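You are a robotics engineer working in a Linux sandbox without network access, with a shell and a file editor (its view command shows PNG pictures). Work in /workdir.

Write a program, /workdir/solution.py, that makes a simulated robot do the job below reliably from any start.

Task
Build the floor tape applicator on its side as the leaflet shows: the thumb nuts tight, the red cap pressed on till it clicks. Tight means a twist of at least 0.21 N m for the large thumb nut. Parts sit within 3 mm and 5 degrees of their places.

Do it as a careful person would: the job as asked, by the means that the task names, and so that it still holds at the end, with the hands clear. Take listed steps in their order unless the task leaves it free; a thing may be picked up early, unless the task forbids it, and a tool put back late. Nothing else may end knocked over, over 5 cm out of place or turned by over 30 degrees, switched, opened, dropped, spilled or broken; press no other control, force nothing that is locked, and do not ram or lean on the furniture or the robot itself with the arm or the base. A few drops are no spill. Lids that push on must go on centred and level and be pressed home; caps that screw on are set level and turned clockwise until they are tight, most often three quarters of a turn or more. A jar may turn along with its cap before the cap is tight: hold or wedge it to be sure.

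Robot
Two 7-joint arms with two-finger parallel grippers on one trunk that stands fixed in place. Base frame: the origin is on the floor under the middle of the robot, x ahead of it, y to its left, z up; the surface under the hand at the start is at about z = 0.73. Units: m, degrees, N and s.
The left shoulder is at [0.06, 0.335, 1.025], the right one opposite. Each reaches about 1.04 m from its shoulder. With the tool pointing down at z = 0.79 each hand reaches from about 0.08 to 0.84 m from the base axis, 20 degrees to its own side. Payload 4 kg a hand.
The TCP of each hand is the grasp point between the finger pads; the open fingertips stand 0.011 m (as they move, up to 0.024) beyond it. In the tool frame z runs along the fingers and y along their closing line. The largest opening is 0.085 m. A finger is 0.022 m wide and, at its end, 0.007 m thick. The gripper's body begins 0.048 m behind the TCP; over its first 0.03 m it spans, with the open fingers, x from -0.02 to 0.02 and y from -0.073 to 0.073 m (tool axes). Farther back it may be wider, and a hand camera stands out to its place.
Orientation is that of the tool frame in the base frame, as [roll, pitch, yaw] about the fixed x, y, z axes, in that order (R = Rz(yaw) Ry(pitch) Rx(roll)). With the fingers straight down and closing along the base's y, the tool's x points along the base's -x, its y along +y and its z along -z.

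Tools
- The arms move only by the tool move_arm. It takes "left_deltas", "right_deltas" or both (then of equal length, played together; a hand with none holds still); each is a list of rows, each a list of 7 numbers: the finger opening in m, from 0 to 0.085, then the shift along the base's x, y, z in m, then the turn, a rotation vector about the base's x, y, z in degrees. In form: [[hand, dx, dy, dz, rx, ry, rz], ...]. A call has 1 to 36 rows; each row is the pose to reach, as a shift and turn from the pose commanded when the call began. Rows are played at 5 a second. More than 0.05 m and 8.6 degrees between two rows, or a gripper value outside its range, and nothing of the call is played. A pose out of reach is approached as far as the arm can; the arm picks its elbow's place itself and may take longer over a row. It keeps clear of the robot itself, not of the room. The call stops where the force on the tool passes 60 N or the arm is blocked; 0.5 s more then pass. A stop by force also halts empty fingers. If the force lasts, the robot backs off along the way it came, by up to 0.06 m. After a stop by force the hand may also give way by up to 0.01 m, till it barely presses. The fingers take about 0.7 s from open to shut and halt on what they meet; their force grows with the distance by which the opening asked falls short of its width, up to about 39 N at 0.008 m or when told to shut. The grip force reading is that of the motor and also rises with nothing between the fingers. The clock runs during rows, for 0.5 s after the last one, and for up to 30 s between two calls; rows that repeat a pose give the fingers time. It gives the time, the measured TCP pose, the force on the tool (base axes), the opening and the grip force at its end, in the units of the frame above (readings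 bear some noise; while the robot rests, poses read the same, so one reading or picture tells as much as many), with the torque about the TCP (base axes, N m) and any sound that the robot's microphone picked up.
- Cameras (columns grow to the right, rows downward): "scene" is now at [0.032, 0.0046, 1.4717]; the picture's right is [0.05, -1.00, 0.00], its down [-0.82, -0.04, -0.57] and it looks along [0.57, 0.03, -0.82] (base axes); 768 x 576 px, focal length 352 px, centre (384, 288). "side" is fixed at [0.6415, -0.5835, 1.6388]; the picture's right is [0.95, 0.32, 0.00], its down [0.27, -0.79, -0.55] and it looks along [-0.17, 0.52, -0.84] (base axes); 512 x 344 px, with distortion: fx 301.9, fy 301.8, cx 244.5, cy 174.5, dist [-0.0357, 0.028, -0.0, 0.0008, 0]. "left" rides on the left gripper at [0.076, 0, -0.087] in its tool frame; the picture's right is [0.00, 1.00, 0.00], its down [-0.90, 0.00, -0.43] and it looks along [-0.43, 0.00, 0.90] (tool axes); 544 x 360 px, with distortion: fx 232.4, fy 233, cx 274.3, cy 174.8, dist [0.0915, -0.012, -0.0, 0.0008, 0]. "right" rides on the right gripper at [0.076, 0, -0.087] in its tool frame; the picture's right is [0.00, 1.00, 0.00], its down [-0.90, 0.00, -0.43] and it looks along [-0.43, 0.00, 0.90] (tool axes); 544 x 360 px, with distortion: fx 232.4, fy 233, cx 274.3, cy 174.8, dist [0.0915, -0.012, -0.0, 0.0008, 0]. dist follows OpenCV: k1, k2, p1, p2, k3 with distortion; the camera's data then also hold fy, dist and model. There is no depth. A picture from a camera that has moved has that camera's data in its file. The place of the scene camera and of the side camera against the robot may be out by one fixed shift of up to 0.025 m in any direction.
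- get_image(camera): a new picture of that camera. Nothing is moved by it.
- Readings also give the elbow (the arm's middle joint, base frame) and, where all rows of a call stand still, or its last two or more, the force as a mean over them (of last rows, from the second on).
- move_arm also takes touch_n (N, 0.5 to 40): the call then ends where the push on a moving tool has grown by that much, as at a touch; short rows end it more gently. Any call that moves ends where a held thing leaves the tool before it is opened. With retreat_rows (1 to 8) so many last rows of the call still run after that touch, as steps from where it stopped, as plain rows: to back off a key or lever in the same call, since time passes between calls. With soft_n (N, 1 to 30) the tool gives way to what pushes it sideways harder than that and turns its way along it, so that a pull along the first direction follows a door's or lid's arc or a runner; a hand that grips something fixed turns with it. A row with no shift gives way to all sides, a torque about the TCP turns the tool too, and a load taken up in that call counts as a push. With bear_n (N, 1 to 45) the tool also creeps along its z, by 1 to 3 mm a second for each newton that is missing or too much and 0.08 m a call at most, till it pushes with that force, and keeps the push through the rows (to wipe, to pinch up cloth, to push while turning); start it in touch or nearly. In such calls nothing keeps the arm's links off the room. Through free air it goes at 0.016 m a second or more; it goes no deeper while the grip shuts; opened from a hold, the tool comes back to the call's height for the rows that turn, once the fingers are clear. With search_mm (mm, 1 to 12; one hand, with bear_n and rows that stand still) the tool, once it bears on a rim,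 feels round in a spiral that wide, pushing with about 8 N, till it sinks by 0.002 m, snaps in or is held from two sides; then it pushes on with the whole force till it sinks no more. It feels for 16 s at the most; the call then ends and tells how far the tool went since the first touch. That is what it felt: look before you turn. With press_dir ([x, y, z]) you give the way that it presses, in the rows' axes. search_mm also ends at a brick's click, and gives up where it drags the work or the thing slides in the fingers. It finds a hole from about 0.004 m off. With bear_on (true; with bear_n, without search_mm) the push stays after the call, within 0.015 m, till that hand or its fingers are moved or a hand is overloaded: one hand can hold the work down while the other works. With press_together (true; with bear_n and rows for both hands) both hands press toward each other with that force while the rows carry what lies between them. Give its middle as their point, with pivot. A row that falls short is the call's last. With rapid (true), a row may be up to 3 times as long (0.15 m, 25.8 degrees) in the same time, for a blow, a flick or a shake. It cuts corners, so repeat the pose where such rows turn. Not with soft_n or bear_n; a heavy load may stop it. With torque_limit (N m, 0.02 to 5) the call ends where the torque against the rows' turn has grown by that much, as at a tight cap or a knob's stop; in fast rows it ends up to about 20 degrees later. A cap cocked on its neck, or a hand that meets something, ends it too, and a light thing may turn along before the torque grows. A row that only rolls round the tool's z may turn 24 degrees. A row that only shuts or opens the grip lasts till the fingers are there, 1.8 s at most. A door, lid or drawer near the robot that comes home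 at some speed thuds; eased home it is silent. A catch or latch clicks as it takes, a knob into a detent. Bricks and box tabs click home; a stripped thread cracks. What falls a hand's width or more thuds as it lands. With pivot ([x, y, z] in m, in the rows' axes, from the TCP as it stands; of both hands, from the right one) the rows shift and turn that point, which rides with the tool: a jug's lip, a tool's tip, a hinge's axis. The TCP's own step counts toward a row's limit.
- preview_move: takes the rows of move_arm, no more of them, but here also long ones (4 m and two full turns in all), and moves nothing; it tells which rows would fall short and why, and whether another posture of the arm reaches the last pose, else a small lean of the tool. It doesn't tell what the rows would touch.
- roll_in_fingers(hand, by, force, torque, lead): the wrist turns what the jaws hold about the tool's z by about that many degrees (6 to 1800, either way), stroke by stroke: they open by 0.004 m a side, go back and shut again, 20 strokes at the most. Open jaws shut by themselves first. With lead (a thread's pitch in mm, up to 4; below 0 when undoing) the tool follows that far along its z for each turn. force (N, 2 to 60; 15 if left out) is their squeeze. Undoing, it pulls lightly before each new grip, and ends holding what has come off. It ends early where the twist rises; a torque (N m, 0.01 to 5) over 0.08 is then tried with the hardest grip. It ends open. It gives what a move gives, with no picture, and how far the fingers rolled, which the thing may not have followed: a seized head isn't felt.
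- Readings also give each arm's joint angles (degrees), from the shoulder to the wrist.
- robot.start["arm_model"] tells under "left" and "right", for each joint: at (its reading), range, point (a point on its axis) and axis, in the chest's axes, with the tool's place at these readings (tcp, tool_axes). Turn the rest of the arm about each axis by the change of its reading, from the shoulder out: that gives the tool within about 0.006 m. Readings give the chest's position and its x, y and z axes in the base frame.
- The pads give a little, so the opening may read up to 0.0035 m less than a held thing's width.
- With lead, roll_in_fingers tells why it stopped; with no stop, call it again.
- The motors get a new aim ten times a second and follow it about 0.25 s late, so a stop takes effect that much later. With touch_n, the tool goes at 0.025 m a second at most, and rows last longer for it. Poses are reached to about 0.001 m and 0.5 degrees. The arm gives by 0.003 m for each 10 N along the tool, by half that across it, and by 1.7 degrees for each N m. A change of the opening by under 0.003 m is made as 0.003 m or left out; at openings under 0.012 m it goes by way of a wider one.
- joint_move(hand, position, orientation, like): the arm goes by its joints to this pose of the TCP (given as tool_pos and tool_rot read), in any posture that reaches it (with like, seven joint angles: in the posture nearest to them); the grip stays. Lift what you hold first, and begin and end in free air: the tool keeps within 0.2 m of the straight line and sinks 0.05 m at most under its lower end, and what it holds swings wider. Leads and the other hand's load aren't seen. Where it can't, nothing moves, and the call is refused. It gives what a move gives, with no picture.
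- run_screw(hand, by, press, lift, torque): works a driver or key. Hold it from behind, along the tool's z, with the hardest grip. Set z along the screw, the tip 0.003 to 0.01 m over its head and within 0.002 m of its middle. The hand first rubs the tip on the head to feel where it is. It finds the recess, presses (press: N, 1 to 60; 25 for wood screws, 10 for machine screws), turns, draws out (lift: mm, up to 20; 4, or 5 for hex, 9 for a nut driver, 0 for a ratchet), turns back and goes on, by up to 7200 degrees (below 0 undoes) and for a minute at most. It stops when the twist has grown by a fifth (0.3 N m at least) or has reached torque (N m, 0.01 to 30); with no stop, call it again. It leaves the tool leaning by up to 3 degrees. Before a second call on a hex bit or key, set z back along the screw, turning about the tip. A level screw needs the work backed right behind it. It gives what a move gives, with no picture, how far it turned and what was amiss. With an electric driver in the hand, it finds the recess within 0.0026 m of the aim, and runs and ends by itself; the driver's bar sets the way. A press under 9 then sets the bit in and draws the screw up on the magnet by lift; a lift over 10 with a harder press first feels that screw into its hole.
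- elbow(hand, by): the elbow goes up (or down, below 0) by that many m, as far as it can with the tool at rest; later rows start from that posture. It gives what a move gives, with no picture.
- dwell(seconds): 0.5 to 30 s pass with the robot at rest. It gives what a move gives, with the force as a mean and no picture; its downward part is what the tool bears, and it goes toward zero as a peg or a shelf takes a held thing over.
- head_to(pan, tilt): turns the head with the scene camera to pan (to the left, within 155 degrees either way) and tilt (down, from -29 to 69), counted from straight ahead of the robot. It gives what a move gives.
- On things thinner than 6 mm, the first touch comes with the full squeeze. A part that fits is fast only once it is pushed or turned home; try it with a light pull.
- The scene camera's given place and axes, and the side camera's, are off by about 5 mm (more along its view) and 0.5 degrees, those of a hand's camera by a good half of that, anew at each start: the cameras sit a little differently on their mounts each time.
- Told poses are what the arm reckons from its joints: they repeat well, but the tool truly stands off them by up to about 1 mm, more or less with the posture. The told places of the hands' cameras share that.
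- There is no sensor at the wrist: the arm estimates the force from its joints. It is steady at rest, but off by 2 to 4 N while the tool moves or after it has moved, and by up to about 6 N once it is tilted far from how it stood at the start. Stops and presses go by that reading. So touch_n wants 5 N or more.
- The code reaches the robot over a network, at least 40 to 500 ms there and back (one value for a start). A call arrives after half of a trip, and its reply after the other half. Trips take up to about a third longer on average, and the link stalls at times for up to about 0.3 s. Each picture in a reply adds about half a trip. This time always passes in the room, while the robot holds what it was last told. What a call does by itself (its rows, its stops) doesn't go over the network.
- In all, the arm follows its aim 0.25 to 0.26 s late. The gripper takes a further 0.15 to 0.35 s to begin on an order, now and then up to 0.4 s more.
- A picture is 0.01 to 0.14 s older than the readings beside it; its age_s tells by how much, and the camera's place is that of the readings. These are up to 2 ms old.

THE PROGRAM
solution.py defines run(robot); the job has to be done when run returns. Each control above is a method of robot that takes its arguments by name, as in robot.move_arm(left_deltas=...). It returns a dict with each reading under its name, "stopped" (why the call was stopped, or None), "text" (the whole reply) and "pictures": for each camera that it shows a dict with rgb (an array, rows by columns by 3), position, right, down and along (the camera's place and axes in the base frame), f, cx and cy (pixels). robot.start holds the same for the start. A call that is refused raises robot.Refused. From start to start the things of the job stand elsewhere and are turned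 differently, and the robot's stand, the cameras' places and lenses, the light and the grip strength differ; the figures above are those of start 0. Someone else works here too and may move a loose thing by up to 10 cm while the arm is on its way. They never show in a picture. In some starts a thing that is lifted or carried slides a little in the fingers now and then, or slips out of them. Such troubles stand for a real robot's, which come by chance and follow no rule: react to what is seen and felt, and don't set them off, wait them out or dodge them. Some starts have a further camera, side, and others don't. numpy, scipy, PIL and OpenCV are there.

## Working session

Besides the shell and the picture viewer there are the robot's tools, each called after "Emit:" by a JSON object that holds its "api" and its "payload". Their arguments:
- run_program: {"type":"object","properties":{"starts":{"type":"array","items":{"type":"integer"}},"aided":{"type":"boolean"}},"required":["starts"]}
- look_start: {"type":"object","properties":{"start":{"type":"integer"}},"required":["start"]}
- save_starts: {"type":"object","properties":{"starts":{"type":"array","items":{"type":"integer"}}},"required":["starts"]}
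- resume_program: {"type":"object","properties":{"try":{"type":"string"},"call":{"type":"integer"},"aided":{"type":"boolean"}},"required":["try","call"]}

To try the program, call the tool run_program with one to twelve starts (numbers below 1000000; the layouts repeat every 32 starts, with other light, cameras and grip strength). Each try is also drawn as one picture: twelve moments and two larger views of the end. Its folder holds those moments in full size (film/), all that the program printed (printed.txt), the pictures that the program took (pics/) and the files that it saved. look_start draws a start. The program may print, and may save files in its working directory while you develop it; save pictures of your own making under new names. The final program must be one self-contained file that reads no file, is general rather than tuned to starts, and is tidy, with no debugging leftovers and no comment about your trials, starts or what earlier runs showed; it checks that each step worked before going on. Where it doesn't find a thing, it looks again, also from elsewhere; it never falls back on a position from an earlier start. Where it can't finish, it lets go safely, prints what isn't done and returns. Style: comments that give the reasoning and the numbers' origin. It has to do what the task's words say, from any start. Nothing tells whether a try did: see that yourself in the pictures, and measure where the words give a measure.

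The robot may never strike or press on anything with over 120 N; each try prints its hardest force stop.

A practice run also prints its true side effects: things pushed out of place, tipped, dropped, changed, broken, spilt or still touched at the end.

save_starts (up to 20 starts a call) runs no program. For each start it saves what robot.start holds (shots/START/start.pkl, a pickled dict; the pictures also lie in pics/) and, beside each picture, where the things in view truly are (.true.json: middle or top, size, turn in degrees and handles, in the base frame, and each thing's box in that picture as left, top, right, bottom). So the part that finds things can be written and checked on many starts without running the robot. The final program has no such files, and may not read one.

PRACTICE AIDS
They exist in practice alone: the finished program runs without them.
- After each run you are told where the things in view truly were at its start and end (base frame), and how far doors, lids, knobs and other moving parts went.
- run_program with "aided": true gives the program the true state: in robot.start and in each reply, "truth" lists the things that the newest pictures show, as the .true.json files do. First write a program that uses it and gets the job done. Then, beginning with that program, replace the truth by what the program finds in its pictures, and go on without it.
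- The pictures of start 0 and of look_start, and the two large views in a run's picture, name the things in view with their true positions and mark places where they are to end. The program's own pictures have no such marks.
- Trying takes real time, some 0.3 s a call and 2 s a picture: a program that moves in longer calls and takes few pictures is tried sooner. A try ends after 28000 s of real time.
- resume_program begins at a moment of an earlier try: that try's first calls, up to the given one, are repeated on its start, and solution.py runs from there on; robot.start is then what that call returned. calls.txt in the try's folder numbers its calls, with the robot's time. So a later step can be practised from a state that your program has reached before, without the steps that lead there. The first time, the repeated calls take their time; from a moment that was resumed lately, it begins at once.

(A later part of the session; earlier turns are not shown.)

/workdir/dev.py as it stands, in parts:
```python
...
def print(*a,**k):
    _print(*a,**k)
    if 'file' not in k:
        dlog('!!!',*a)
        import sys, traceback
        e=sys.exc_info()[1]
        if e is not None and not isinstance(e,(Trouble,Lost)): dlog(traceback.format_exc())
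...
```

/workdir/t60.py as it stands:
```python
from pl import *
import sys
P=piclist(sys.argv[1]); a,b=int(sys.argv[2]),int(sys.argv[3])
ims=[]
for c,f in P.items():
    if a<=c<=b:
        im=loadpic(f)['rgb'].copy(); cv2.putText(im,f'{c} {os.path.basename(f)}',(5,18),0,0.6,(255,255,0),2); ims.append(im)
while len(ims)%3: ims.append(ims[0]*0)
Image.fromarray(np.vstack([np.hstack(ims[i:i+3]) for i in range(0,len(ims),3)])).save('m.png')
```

View /workdir/m.png

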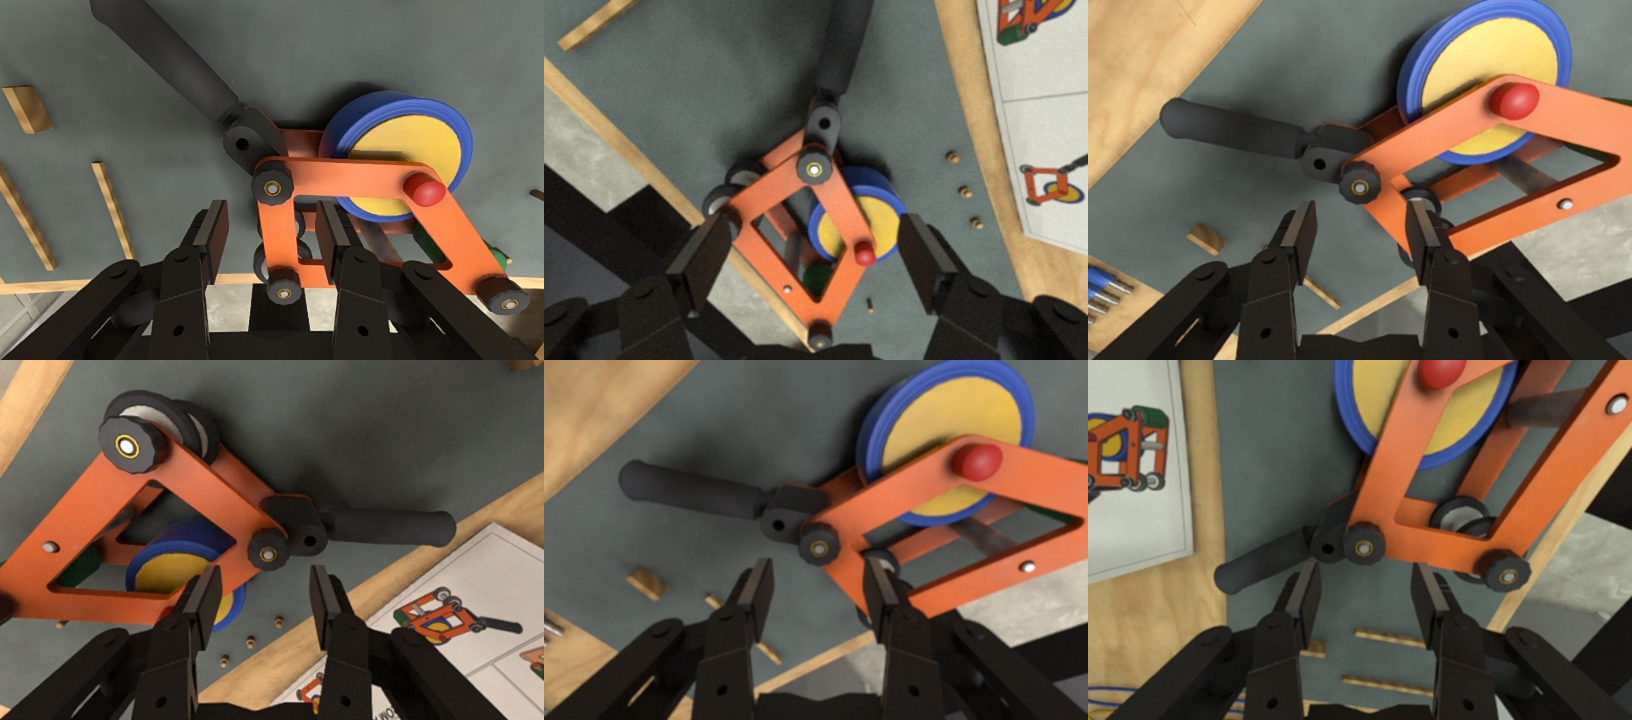

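```bash
cd /workdir; awk '{print $1,$2,$4}' runs/042_start70/calls.txt | sed -n 380,730p | awk '{if($3!=p){printf "\n%s %s %s",$1,$2,$3; p=$3} else printf " %.1f",$2-t; t=$2}'; python3 t60.py 042_start70 505 727 || python3 t60.py runs/042_start70 505 727; cat replay.py mkres.py dev.py nutlog.py
```

```text
380 638.3 move_arm 1.3
382 639.7 get_image
383 642.0 move_arm
384 642.0 get_image
385 643.1 move_arm 1.9 2.6 0.9 1.0 0.9 0.8 1.6
393 652.8 get_image
394 655.8 move_arm
395 655.8 get_image
396 658.0 move_arm
397 658.0 get_image
398 658.9 move_arm 1.7 1.4 1.3 2.0 2.3 2.4
405 670.0 get_image
406 671.9 move_arm
407 671.9 get_image
408 673.3 move_arm 2.6 1.3 1.8 0.8
413 679.8 get_image
414 680.9 move_arm 3.6 3.3
417 687.9 get_image
418 690.7 move_arm 1.4 7.5 1.4 4.6
423 705.7 get_image
424 706.7 move_arm 1.5 6.4 1.4 4.9
429 721.0 get_image
430 722.0 move_arm 1.4 2.2 1.2 1.1 1.2 1.2 1.1 1.2 1.1 1.2 1.1 5.2 1.3 5.0
445 747.5 get_image
446 748.5 move_arm 1.4 5.9 1.2 5.0
451 762.1 get_image
452 763.1 move_arm 1.5 6.4 1.3 5.1
457 777.4 get_image
458 778.4 move_arm 1.4 2.7 1.1 1.2 1.1 1.2 1.1 1.2 1.2 1.1 1.2 1.1 1.2 1.2 1.2 1.1 1.2 1.1 1.2 1.2 1.1 1.2 1.1 3.6 1.4 5.0
485 816.9 get_image
486 817.9 move_arm 1.5 6.0 1.3 5.1
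491 831.8 get_image
492 832.8 move_arm 1.6 6.3 1.4 5.0
497 847.2 get_image
498 848.2 move_arm 1.4 3.2 1.2 1.1 1.2 1.1 1.4 1.3 1.4
508 861.5 get_image
509 864.6 move_arm
510 864.6 get_image
511 866.6 move_arm
512 866.7 get_image
513 867.6 move_arm 1.4 1.5 1.4 2.1 2.1
519 876.2 get_image
520 878.0 move_arm
521 878.0 get_image
522 879.5 move_arm 2.5 1.4 1.4 1.3
527 886.2 get_image
528 890.0 move_arm
529 893.0 elbow
530 893.0 get_image
531 895.6 move_arm 1.6 6.3 1.4 4.6
536 909.5 get_image
537 910.5 move_arm 1.4 1.6 1.1 1.2 1.2 1.1 1.2 1.1 1.2 1.1 1.2 1.3 1.2 1.2 1.1 1.2 1.1 1.2 1.1 1.2 1.1 1.4 1.2 1.1 1.2 1.1 1.2 1.2 1.1 1.2 1.1 3.0 1.3 4.5
572 956.3 get_image
573 957.3 move_arm 1.3 3.3 1.1 1.2 1.2 1.1 1.2 1.1 1.2 1.1 1.4 1.3 1.2
587 975.0 get_image
588 976.6 move_arm
589 976.7 get_image
590 979.5 move_arm
591 981.4 elbow
592 983.7 move_arm
593 983.8 get_image
594 987.1 move_arm 2.6 2.5
597 994.7 elbow
598 994.8 get_image
599 997.6 move_arm 1.6 1.0 1.2 1.2 1.1 1.2 1.1 1.2 1.2 1.1 1.2 1.1 1.2 1.1 1.2 1.2 1.1 1.2 1.1 1.2 1.1 1.2 1.1 1.2 1.2 1.1 1.2 1.1 1.2 4.1 1.2 4.4
632 1041.2 get_image
633 1042.3 move_arm 1.3 6.8 1.5 4.6
638 1056.5 get_image
639 1057.5 move_arm 1.4 1.6 1.2 1.1 1.2 1.1 1.2 1.1 1.2 1.2 1.1 2.4 1.2 1.1 1.2 1.1 1.2 1.1 1.2 1.1 1.2 1.4 1.1 1.2 1.2 1.1 1.2 1.1 1.2 1.1 1.2 2.0 1.3 4.7
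674 1103.5 get_image
675 1104.5 move_arm 1.4 1.6 1.2 1.1 1.2 1.1 1.2 1.1 1.2 1.2 1.1 1.2 1.1 1.2 1.1 1.2 1.1 1.2 1.2 1.1 1.2 1.1 1.2 1.2 4.1 1.4 4.9
703 1143.4 get_image
704 1144.5 move_arm 1.3 6.4 1.4 4.9
709 1158.5 get_image
710 1159.6 move_arm 1.3 6.9 1.4 4.9
715 1174.2 get_image
716 1175.2 move_arm 1.6 1.1 1.1 1.2 1.2 1.1 1.4 1.4 1.3
726 1186.7 get_image
727 1190.6 move_arm
728 1193.4 elbow
729 1196.0 move_arm
730 1196.0 get_image# usage: replay.py RUN LASTCALL [events]  - replays the program offline on a run's pictures, with the dev hooks
import sys,os,glob,json
from PIL import Image
RUN,LAST=sys.argv[1],int(sys.argv[2]); EV=eval(sys.argv[3]) if len(sys.argv)>3 else {}
D=f'/workdir/runs/{RUN}'; os.chdir(D)
exec(open('solution.py').read()+open('/workdir/dev.py').read())
fs=sorted(f for f in glob.glob(f'{D}/pics/*.png') if '/000_' not in f)
calls=[l.split() for l in open(f'{D}/calls.txt')]
cs=[int(l[0]) for l in calls if 'get_image' in l]
def loadpic(f):
    d=json.load(open(f[:-4]+'.json')); d['rgb']=np.array(Image.open(f).convert('RGB')); return d
def campose(d): return np.array(d['position']),Rotation.from_matrix(np.column_stack([d[k] for k in('right','down','along')])).as_matrix()
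ref=[d for d in pickle.load(open('/workdir/runs/035_start22/shots00.pkl','rb')) if d['cam']!='scene']
CP=np.mean([(campose(d['pic'])[0]-d['hand'][0])@d['hand'][1] for d in ref],0); CR=Rotation.from_matrix([d['hand'][1].T@campose(d['pic'])[1] for d in ref]).mean().as_matrix()
def handpose(d):
    p,R=campose(d); R=R@CR.T; return p-R@CP,R
class End(BaseException): pass
class Fake:
    class Refused(Exception): pass
    def __init__(s):
        s.pose={h:handpose(loadpic(f'{D}/pics/000_{h}.png')) for h in('left','right')}; s.gap={'left':.085,'right':.085}; s.k=0; s.moves=0; s.start=s.reply()
    def reply(s,stopped=None):
        r={'stopped':stopped,'text':'','time':cs[s.k-1] if s.k else 0}
        for h,(p,R) in s.pose.items():
            r.update({h+'_tool_pos':p,h+'_tool_rot':Rotation.from_matrix(R).as_euler('xyz',degrees=True),h+'_wrist_force':[0,0,0],h+'_wrist_torque':[0,0,0],h+'_finger_gap':s.gap[h],h+'_grip_force':0,h+'_joint angles':JOB[0].arms[h!='left'].joints(p,R)[0] if JOB else [0]*7,h+'_elbow':[0,0,0]})
        return r
    def head_to(s,**k): return s.reply()
    elbow=head_to
    def joint_move(s,hand,position,orientation,like):
        s.pose[hand]=np.array(position),Rotation.from_euler('xyz',orientation,degrees=True).as_matrix(); return s.reply()
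    def move_arm(s,**k):
        h='left' if 'left_deltas' in k else 'right'; row=k[h+'_deltas'][-1]; a=JOB[0].arms[h!='left']
        s.pose[h]=a.p+row[1:4],turn(row[4:])@a.R
        f=sys._getframe(); w=None
        while f:
            if f.f_code.co_name in('take','tighten') and 'width' in f.f_locals: w=f.f_locals['width']
            f=f.f_back
        s.gap[h]=row[0] or w or (JOB[0].width if JOB[0].held is not None else 0)
        s.moves+=1
        if s.k and EV.get(cs[s.k-1])==s.moves:
            s.gap[h]=0.011; return s.reply('the held thing left the tool')
        return s.reply()
    def get_image(s,camera):
        if cs[s.k]>LAST: raise End
        f=fs[s.k]; assert camera in f,(camera,f); d=loadpic(f); _N[0]=cs[s.k]-1; s.k+=1; s.moves=0
        if camera!='scene':
            a=JOB[0].arms[camera!='left']; p,R=handpose(d); dlog('   pose diff',np.round((p-a.p)*1e3,1),np.round(turn_vector(R@a.R.T),1))
            s.pose[camera]=p,R
            if length(p-a.p)>0.0015 or length(turn_vector(R@a.R.T))>1: a.assume(p,R)
        return {**s.reply(),'pictures':{camera:d}}
JOB=[]; _ji=Job.__init__
def ji(s,r): _ji(s,r); JOB.append(s)
Job.__init__=ji
try: run(Fake())
except End: pass
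j=JOB[0]; pickle.dump(dict(base=_pack(j.bench.base),loose=[_pack(b) for b in j.bench.loose],held=j.held and _pack(j.held),gripped=_pack(j.gripped)),open('end.pkl','wb'))
# usage: mkres.py RUN STEP [STOP_AFTER]  -> res.py ; prints the call to resume from
import sys,pickle,base64,zlib
run,n=sys.argv[1],int(sys.argv[2])
S=pickle.load(open(f'runs/{run}/state.pkl','rb'))
call,st=[(c,s) for c,s in S.items() if s['n']==n][0]
bare=[s['geo'][2] for s in S.values() if s['geo'][2] is not None][0]
st['geo']=(*st['geo'][:2],bare); call-=1
import os
if os.environ.get('MID'):   # MID="call x,y of the picked part's old place  x,y where it was lost"
    c,old,at=os.environ['MID'].split(); call=int(c); import numpy as np
    st['loose'].pop(int(np.argmin([np.linalg.norm(t[1][:2]*1e3-eval(old)) for t in st['loose']]))); st['lost']=np.array([*eval(at),800])/1e3
b=base64.b64encode(zlib.compress(pickle.dumps(st))).decode()
open('res.py','w').write(f'''
import base64,zlib
_ST=pickle.loads(zlib.decompress(base64.b64decode("{b}"))); _N[0]={call}
{"STOP_AFTER="+sys.argv[3] if len(sys.argv)>3 else ""}
_SH={{s.name:s for s in (BASE,*RESTS)}}
def _un(t): return Body(_SH[t[0]],t[1],t[2])
def _restore(self):
    st=_ST; b=self.bench=Bench(_un(st['base'])); self.planner=Planner(b); b.mat_z=st['mat_z']
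    b.mounted=[_un(t) for t in st['mounted']]; b.loose=[_un(t) for t in st['loose']]; b.home=b.base.middle; b.mat,b.table,b.bare=st['geo']
    b.leaflet=[Body(Shape("leaflet", solid('white', 1, 0, LEAFLET_HEIGHT, (0, -h*1e3), (0, h*1e3)), step=10),p,R) for h,p,R in st['leaf']]
    for a,c in zip(self.arms,st['cams']): a.camera.mount,a.camera.mat,a.p,a.R,a.yaw,a.opening,a.parked=c
    self.arm=self.arms[st['arm']!='left']
    if 'lost' in st:
        for a in self.arms:
            a.assume(*a.measured()); a.yaw=a.unwound(a.p,a.R); g=float(a.read('finger_gap')); a.opening=0.0 if g<0.003 else min(g,FULL_OPEN); a.parked=length(a.p-a.rest_pose()[0])<0.02
        self.arm=min(self.arms,key=lambda a:a.parked); self.lost_at=st['lost']
Job.prepare=_restore
_d2=Job.do
Job.do=lambda s,n,step:_d2(s,n,step) if n>=_ST['n'] else None
''')
print('resume from call',call)

# ---- dev hooks ----
import pickle, time as _t
np.set_printoptions(precision=1, suppress=True, linewidth=200)
_LOG = open('log.txt', 'w'); _SHOTS = []; _N = [0]
def dlog(*a): print(*a, file=_LOG, flush=True)
class _Robot:
    def __init__(s, r): s.r = r; s.start = r.start; s.Refused = r.Refused
    def __getattr__(s, name):
        def f(**k):
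            r = getattr(s.r, name)(**k); _N[0] += 1
            if name == 'get_image':
                s.pic = r
                if k['camera'] == 'scene': _SHOTS.append(dict(n=_N[0], cam='scene', pic=r['pictures']['scene'], truth=r.get('truth')))
                return r
            h = k.get('hand') or ('left' if 'left_deltas' in k else 'right')
            g = {a: b for a, b in k.items() if not a.endswith('deltas') and a not in ('hand', 'like', 'orientation', 'position')}
            extra = [l for l in r['text'].split('\n') if not l.startswith(('left', 'right', 'time', 'chest', 'head', 'stopped', 'hardest', 'stops so'))]
            dlog(f"[{_N[0]}] t{r['time']} {h[0]} {name[:4]}", np.array(r[h + '_tool_pos']) * 1e3, np.round(r[h + '_tool_rot']).astype(int), 'F', np.array(r[h + '_wrist_force']), 'Tz', r[h + '_wrist_torque'][2], 'g', round(r[h + '_finger_gap'] * 1e3, 1), r[h + '_grip_force'], 'J', np.round(r[h + '_joint angles']).astype(int)[[2, 6]], 'Ey', round(r[h + '_elbow'][1], 2), g or '', (r['stopped'] or '')[:70], extra or '')
            return r
        return f
_look = Arm.look
def _dlook(self):
    v = _look(self); r = self.robot.pic
    _SHOTS.append(dict(n=_N[0], cam=self.name, pic=r['pictures'][self.name], truth=r.get('truth'), hand=(self.p, self.R, float(self.read('finger_gap'))), mount=self.camera.mount.copy()))
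    v.n = _N[0]; dlog(f'[{_N[0]}] look {self.name}')
    return v
Arm.look = _dlook
def _desc(b): return 'None' if b is None else f"{b.shape.name} {np.round(b.middle*1e3,1)} ax{np.round(b.axis,2).tolist()}"
def _truth(name, p):
    T=[t for t in (_SHOTS and _SHOTS[-1]['truth'] or []) if name.split()[-1] in t['name']]
    if not T: return ''
    t=min(T,key=lambda t:length(np.array(t['centre'])-p)); return f"err {np.round((p-t['centre'])*1e3,1)} T{t['tilt']} y{t['yaw']}"
def _wrap(cls, name, after):
    f=getattr(cls,name)
    def g(self,*a,**k):
        t0=_t.process_time(); r=f(self,*a,**k); dlog('   #',name,after(self,a,r),f'({_t.process_time()-t0:.1f}s)'); return r
    setattr(cls,name,g)
def _note(**k): _SHOTS[-1].setdefault('notes',[]).append(k)
def _pack(b): return (b.shape.name,b.p,b.R)
_wrap(Bench,'add_found',lambda s,a,r:(a[0].name,r and (_note(held=_pack(s.loose[-1])),_desc(s.loose[-1]),_truth(a[0].name,s.loose[-1].middle))[1:] or _truth(a[0].name,np.zeros(3))))
def _tr(s,a,r):
    _note(track=[_pack(b) for b in s.rig()],others=[_pack(b) for b in (a[1] if len(a)>1 else [])])
    return f"{np.round(s.base.p*1e3,1)} {heading(s.base.R[:,0]):.2f} q{r:.2f} "+_truth('chassis',s.base.point([0.0737,0.0593,0.056]))
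_wrap(Bench,'track',_tr)
def _mh(s,a,r):
    b=s.part_in_hand(); _note(held=_pack(b))
    T=[t for t in (_SHOTS[-1]['truth'] or []) if b.shape.name.split()[-1] in t['name']]
    tv=T and np.round((min((np.array(t['centre']) for t in T),key=lambda c:length(c-b.middle))-s.arm.p)@s.arm.R*1e3-s._m0*1e3,0)
    return f"slid{tv} q{r:.2f} {np.round(s.held.p*1e3,1)} ax{np.round(s.held.axis,3).tolist()} "+_truth(b.shape.name,b.middle)
_wrap(Job,'measure_held',_mh)
_wrap(Job,'choose',lambda s,a,r:f"{_desc(r[0].part)} {r[0].arm.name} pitch {r[0].pitch} d{r[0].grip.depth} p{r[0].grip.play} cost {r[0].cost:.2f} direct {r[1]} "+_truth(r[0].part.shape.name,r[0].part.middle))
_wrap(Job,'take',lambda s,a,r:setattr(s,'_m0',s.held.middle) or f"held {np.round(s.held.p*1e3,1)} ax{np.round(s.held.axis,3).tolist()}")
_wrap(Job,'look_at_seat',lambda s,a,r:r[0] and (_note(held=_pack(s.bench.base.carry(r[0]))),r[1],np.round((r[0].p-seat_of(a[0]).p)*1e3,1),_truth(r[0].shape.name,s.bench.base.carry(r[0]).middle))[1:])
_wrap(Job,'on_stud',lambda s,a,r:round(r[1],2))
_wrap(Job,'twist_taken',lambda s,a,r:f'z{a[0]:.2f} ={r:.2f}')
_wrap(Job,'calibrate',lambda s,a,r:(np.round(s.bench.base.p*1e3,1),np.round(a[0].camera.mount*[1e3,1e3,1e3,57.3,57.3,57.3],1)))
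_wrap(Planner,'pushing',lambda s,a,r:r and (round(r.cost,1),r.drags,np.round(r.start*1e3),np.round((r.end-r.start)*1e3),np.round(r.R[2],2)))
_do=Job.do
def _ddo(self,n,step):
    dlog(f'=== {n} {step.shape.name} {step.stud} call {_N[0]} t{self.arm.reply["time"]}')
    _STATE[_N[0]]=dict(n=n,base=_pack(self.bench.base),mounted=[_pack(b) for b in self.bench.mounted],loose=[_pack(b) for b in self.bench.loose],mat_z=self.bench.mat_z,arm=self.arm.name,
        cams=[(a.camera.mount,a.camera.mat,a.p,a.R,a.yaw,a.opening,a.parked) for a in self.arms],geo=(self.bench.mat,self.bench.table,self.bench.bare if not _STATE else None),leaf=[(b.shape.solids[0].b[1],b.p,b.R) for b in self.bench.leaflet])
    _do(self,n,step)
    if n==globals().get('STOP_AFTER'): raise Lost('dev stop')
Job.do=_ddo; _STATE={}
_print=print
def print(*a,**k):
    _print(*a,**k)
    if 'file' not in k:
        dlog('!!!',*a)
        import sys, traceback
        e=sys.exc_info()[1]
        if e is not None and not isinstance(e,(Trouble,Lost)): dlog(traceback.format_exc())
_run = run
def run(robot):
    try: _run(_Robot(robot))
    finally:
        for i in range(0,len(_SHOTS),40): pickle.dump(_SHOTS[i:i+40], open(f'shots{i//40:02d}.pkl', 'wb'))
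        pickle.dump(_STATE, open('state.pkl', 'wb'))
import sys,re
for run in sys.argv[1:]:
    on=False; out=''
    for l in open(f'runs/{run}/log.txt'):
        if l.startswith('==='):
            on='nut' in l
            if on: out+='\n'+run+l[3:20]+'\n'
        if not on: continue
        if l.startswith('!!!'): out+=' !!'+l[-14:-1]+'\n'
        if 'takes_twist' in l: out+='{'+re.search(r'64\(([-0-9.]+)\), (np\.)?(\w)',l).expand(r'z\1 \3')+'}\n'
        if 'twist_taken' in l: out+='{'+' '.join(l.split()[2:4])+'}\n'
        m=re.match(r'\[\d+\] t\S+ \w move \[(.*?)\] \[(.*?)\] F \[(.*?)\] Tz (\S+) g (\S+) (\S+)',l)
        if 'track' in l: yaw=l.split(']')[1].split()[0]
        if m:
            y=int(m[2].split()[2])
            if "'touch_n': 10" in l and float(m[5])>38: out+=f' |{float(yaw):.0f}|'; held=1
            elif 'torque_limit' in l: out+=f' >{y}{"S" if "stopped" in l else ""}({float(m[4])*100:.0f},g{m[5]}) '; last=1; continue
            elif float(m[6])>15 and globals().get('last'): out+=f'{float(m[4])*100:.0f} '; continue
            last=0
    print(out)
```

View /workdir/m.png

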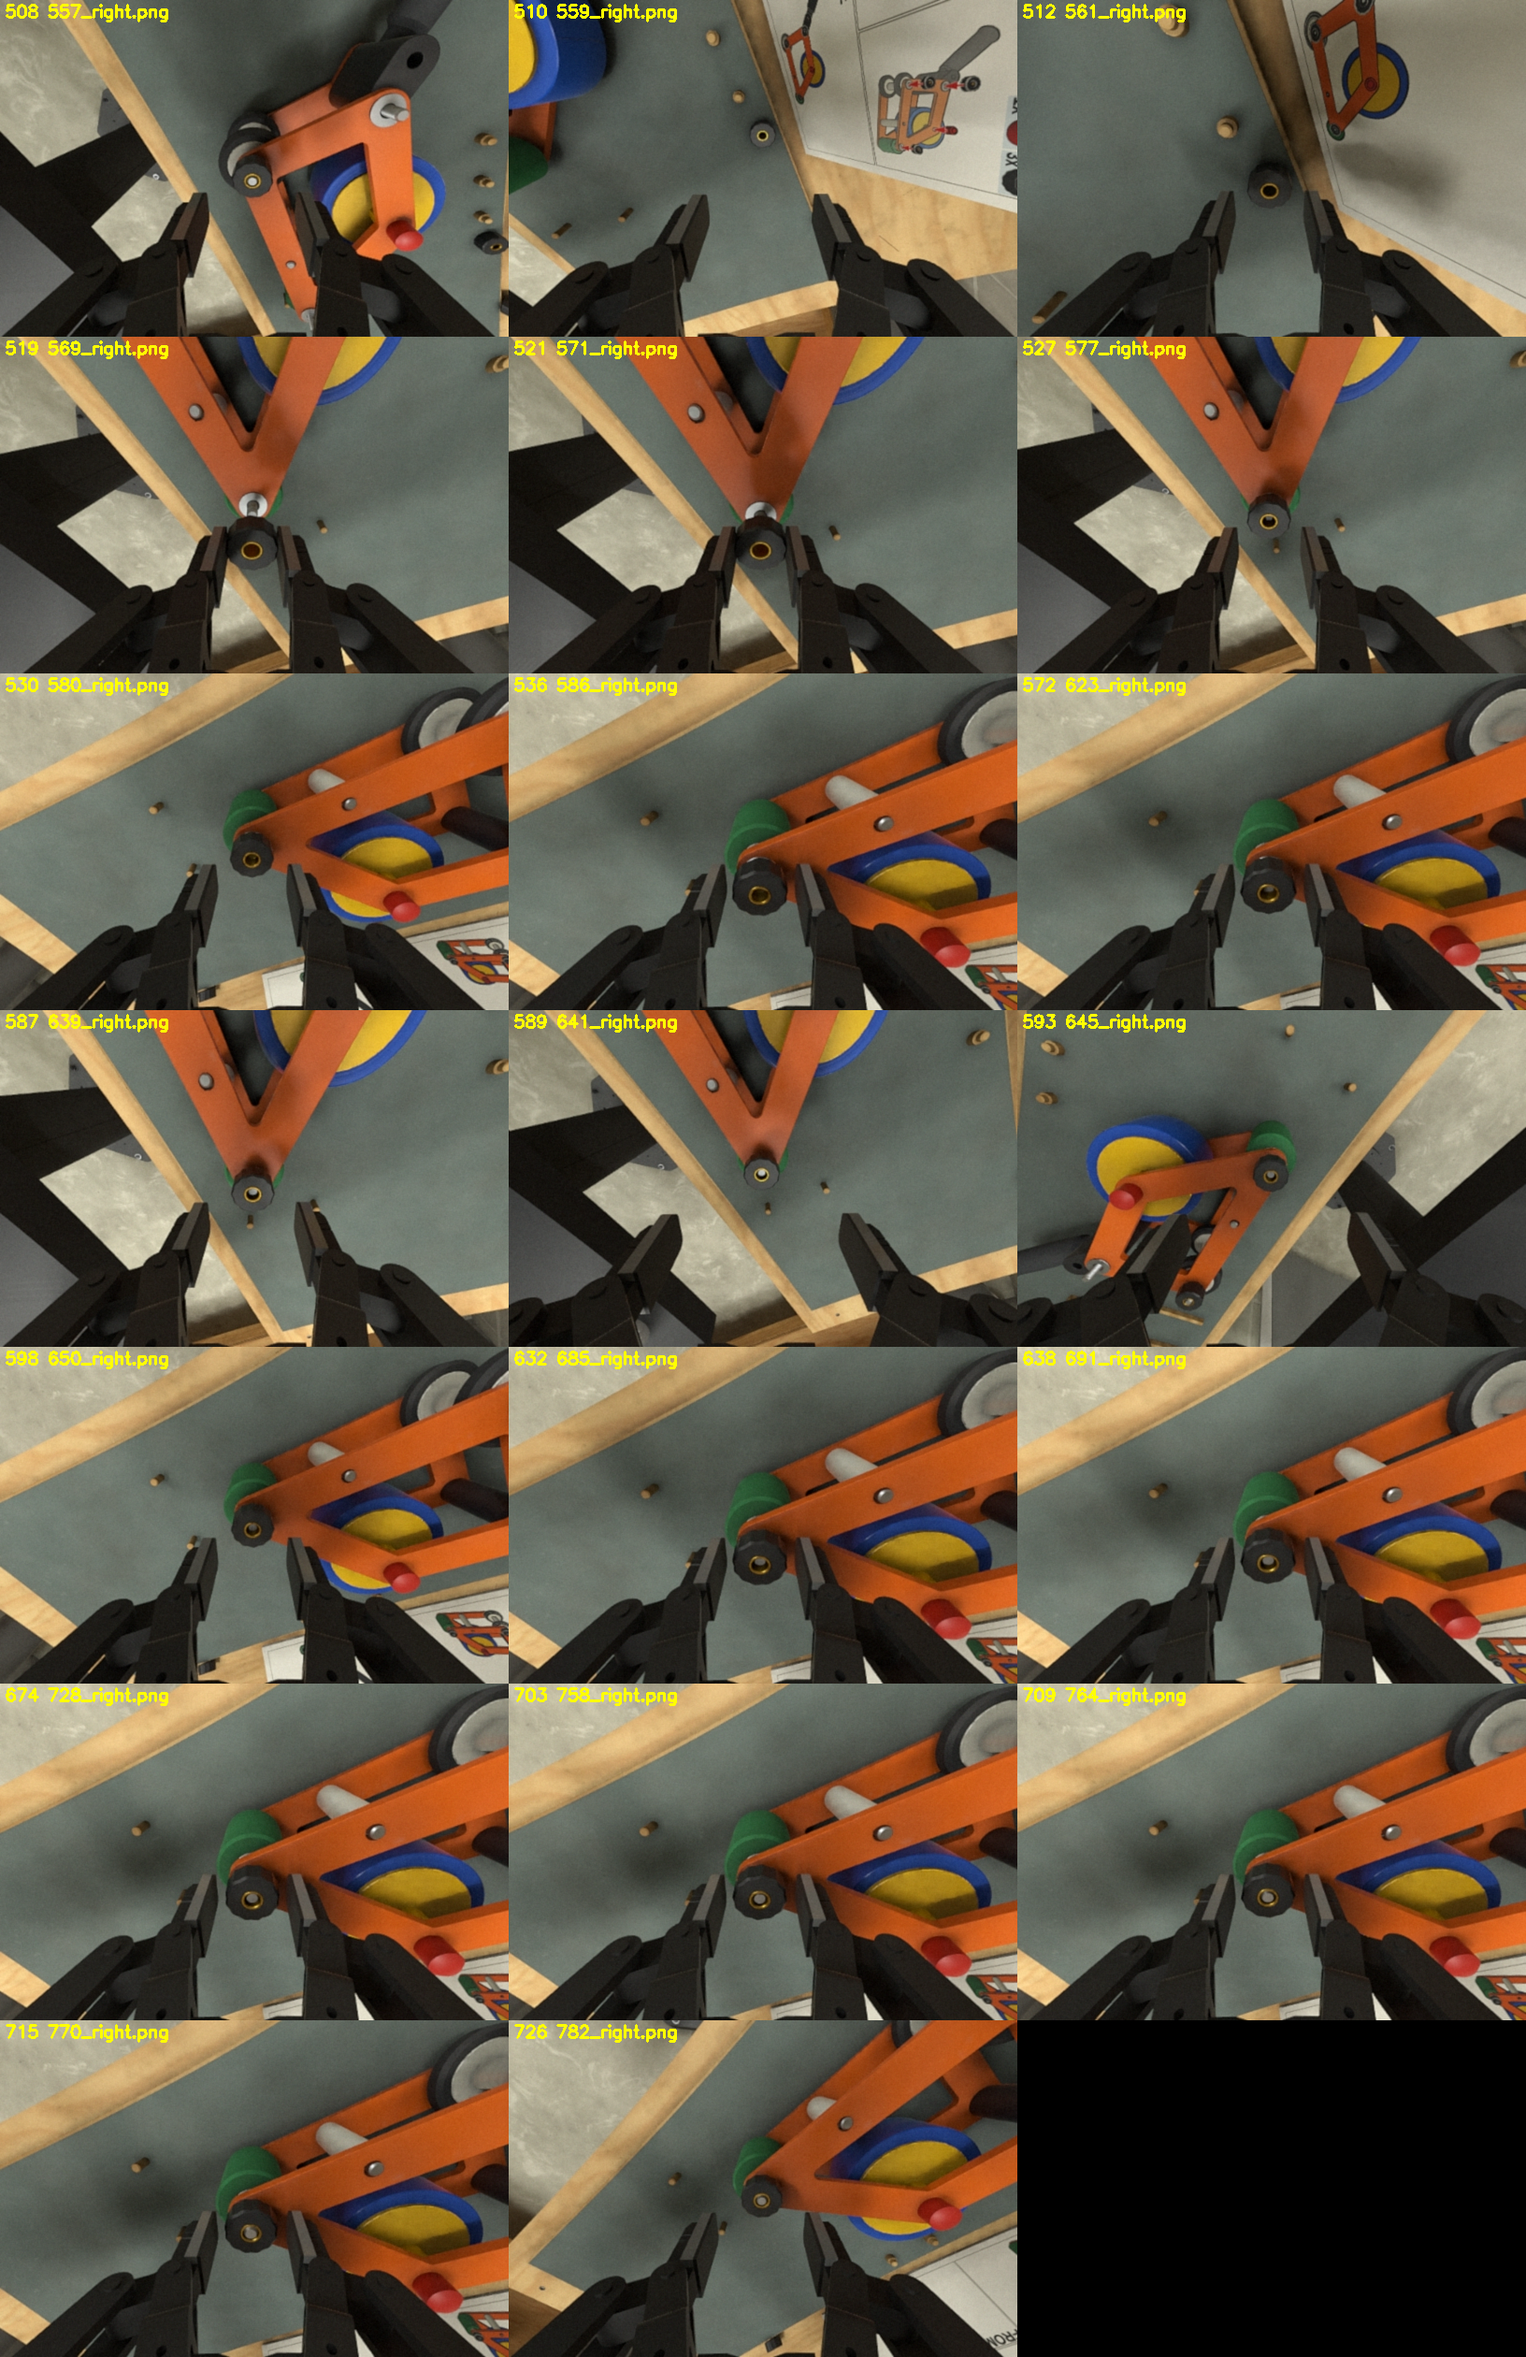

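```bash
cd /workdir; grep -l twist_taken runs/*/log.txt | tr '\n' ' '; python3 - <<'E'
import re,glob
import numpy as np
for f in sorted(glob.glob('runs/03[0-5]*/log.txt')):
    on=False; prev=None; out=[]; tt=None; free=[]
    for l in open(f):
        if l.startswith('==='): on='nut' in l
        if not on: continue
        if 'twist_taken' in l: tt=l.split()[2:4]
        m=re.match(r'\[\d+\] t\S+ \w move \[(.*?)\] \[(.*?)\] F \[(.*?)\] Tz (\S+) g (\S+) (\S+)',l)
        if m:
            T,g=float(m[4]),float(m[5])
            if prev and prev[1]<33 and g>38:
                if tt: out.append(f'{tt[0]}{tt[1]}:{prev[0]:.2f}->{T:.2f}')
                elif prev[2]: free.append((prev[0],T))
            prev=(T,g,'torque_limit' in l); tt=None
    if free:
        a=np.array(free); d=a[:,0]-a[:,1]
        print(f[5:-8],' '.join(out),'| free drop %.2f sd %.2f max %.2f; idle sd %.2f'%(d.mean(),d.std(),d.max(),a[:,1].std()))
E
```

```text
runs/032_start34/log.txt runs/032_start48/log.txt runs/032_start52/log.txt runs/035_start21/log.txt runs/035_start22/log.txt runs/035_start23/log.txt runs/035_start24/log.txt runs/035_start25/log.txt runs/035_start26/log.txt 031_start16  | free drop 0.00 sd 0.04 max 0.10; idle sd 0.07
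031_start17  | free drop 0.10 sd 0.15 max 0.46; idle sd 0.05
031_start18  | free drop 0.03 sd 0.06 max 0.17; idle sd 0.05
031_start19  | free drop -0.01 sd 0.09 max 0.16; idle sd 0.08
031_start20  | free drop 0.01 sd 0.05 max 0.13; idle sd 0.05
032_start34 z0.01=0.43:0.66->0.00 z0.02=0.33:0.51->-0.01 z0.04=0.34:0.50->0.02 | free drop 0.01 sd 0.05 max 0.16; idle sd 0.06
032_start48 z-0.14=0.36:0.39->-0.31 z-0.16=0.60:0.23->-0.06 z-0.13=0.37:0.42->-0.12 | free drop 0.01 sd 0.04 max 0.12; idle sd 0.07
032_start52 z0.09=0.44:0.84->0.28 z0.06=0.18:0.12->0.12 z0.10=0.37:0.66->0.12 z0.15=0.35:0.44->0.04 | free drop 0.00 sd 0.04 max 0.08; idle sd 0.09
035_start21 z-0.08=0.35:0.18->-0.11 z-0.11=0.40:0.27->-0.01 z-0.09=0.33:0.06->-0.09 | free drop 0.03 sd 0.10 max 0.39; idle sd 0.05
035_start22 z-0.03=0.34:0.29->-0.01 z0.02=0.33:0.30->-0.03 z-0.03=0.34:0.31->-0.09 | free drop 0.02 sd 0.10 max 0.23; idle sd 0.08
035_start23 z0.03=0.41:0.52->0.17 z-0.01=0.38:0.39->0.13 z0.10=0.30:0.18->0.14 | free drop 0.03 sd 0.06 max 0.19; idle sd 0.10
035_start24 z0.01=0.36:0.36->0.06 z0.04=0.33:0.47->0.01 z-0.00=0.33:0.40->0.06 | free drop 0.02 sd 0.05 max 0.15; idle sd 0.07
035_start25 z-0.03=0.34:0.19->-0.08 z-0.05=0.38:0.26->-0.14 z0.05=0.34:0.33->0.11 | free drop 0.01 sd 0.05 max 0.15; idle sd 0.06
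035_start26 z0.11=0.38:0.69->0.07 z0.09=0.38:0.58->0.09 z0.10=0.34:0.60->0.10 | free drop 0.01 sd 0.07 max 0.24; idle sd 0.06
```

```bash
cd /workdir; grep -n "class Arm" -A235 src/*.py | cut -d- -f3- | sed -n 75,240p
```

```text
        if stopped and (not guards or "left the tool" in stopped):
            raise Trouble(f"the {self.name} arm was stopped: {stopped}")
        if not stopped and not guards and not pressing and (off > 0.006 or askew > 3):
            self.missed.append(poses[-1])
            raise Trouble(f"the {self.name} arm fell short by {off / MM:.0f} mm and {askew:.0f} degrees")
        return bool(stopped)

    def bear(self, poses, force, **more):
        """Plays rows while pushing straight down with this force. Returns the lowest place of the TCP.

        The arm yields by 0.75 mm for each newton, so its told pose ends far under the true one. It is drawn up till
        the hand follows, and the two agree again.
        """
        self.send(poses, bear_n=force, press_dir=[0, 0, -1], **more)
        low, rise = self.p, 0.0006 * max(self.read("wrist_force")[2], 4)
        for _ in range(8):
            self.send([(self.p + share * rise * UP, self.R) for share in (0.5, 1)], pressing=True)
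            if self.p[2] > low[2] + 0.0012:
                break
            rise = 0.0025
        return low

    def unwound(self, p, R):
        """The yaw of a pose, counted within the last joint's range."""
        middle = self.middle_yaw(p)
        return middle + (yaw_and_lean(R)[0] - middle + 180) % 360 - 180

    def way(self, p, R, step=0.045):
        """Rows along the straight way to a pose, with a gentle start and end. A row may be 50 mm and 8.6 degrees."""
        yaw, lean, lean0 = self.unwound(p, R), yaw_and_lean(R)[1], yaw_and_lean(self.R)[1]
        rows = max(length(p - self.p) / step, (abs(yaw - self.yaw) + length(lean - lean0)) / 7.6)
        count = int(np.ceil(rows)) + (2 if rows > 1 and step > 0.005 else 0)
        k = np.arange(max(count, 1))
        share = np.cumsum(np.minimum(np.minimum(k + 1, len(k) - k) / 3, 1) if step > 0.005 else np.ones(len(k)))
        return [(self.p + s * (p - self.p),
                 turn(lean0 + s * (lean - lean0)) @ tool_axes(self.yaw + s * (yaw - self.yaw)))
                for s in share / share[-1]]

    def go(self, p, R=None, opening=None, step=0.045, **guards):
        """Goes straight to a pose. Returns whether a guard ended the move."""
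        self.opening = self.opening if opening is None else opening
        turning = R is not None and length(turn_vector(R @ self.R.T)) > 20
        rows = self.way(np.array(p, float), self.R if R is None else R, step)
        # The elbow sinks sideways as the hand turns, and a wall may stand beside it: long turns go in pieces.
        for piece in np.array_split(np.arange(len(rows)), -(-len(rows) // (15 if turning else 36))):
            if self.send([rows[i] for i in piece], **guards):
                return True
            if turning:
                self.raise_elbow()
        return False

    def raise_elbow(self):
        """Puts the elbow back on top once it has swung far round, or stands out 70 mm past the shoulder."""
        swivel = self.read("joint angles")[2]
        if abs(swivel) > 45 or (swivel < -28 and self.side * self.read("elbow")[1] > 0.40):
            self.call("elbow", hand=self.name, by=0.3)
            self.assume(*self.measured())

    def grip(self, opening):
        """Opens or shuts the fingers and returns their gap."""
        self.opening = opening
        self.send([(self.p, self.R)] * 2)
        return float(self.read("finger_gap"))

    def look(self):
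        picture = self.robot.get_image(camera=self.name)["pictures"][self.name]
        return View(picture, self.camera, (self.p, self.R, float(self.read("finger_gap"))))

    def rest_pose(self):
        """Drawn back in front of its own shoulder, clear of the other arm's work and of the head camera's view."""
        return np.array([0.30, 0.38 * self.side, 1.0]), tool_axes(90 * self.side)

    def unfold(self):
        """Goes to rest by the joints, into the posture with the elbow on top, whichever posture the arm is in."""
        p, R = self.rest_pose()
        for goal in (p, p + [0.1, -0.08 * self.side, 0.05], at_height(self.p, 1.05)):
            try:
                self.call("joint_move", hand=self.name, position=goal.tolist(), like=self.joints(goal, R)[0].tolist(),
                          orientation=Rotation.from_matrix(R).as_euler("xyz", degrees=True).tolist())
            except Trouble:
                continue
            self.assume(*self.measured())
            self.yaw = self.unwound(self.p, self.R)
            if abs(self.read("joint angles") - self.joints(self.p, self.R)[0]).max() < 30:
                break
        self.go(p, R)
        self.parked = True
```

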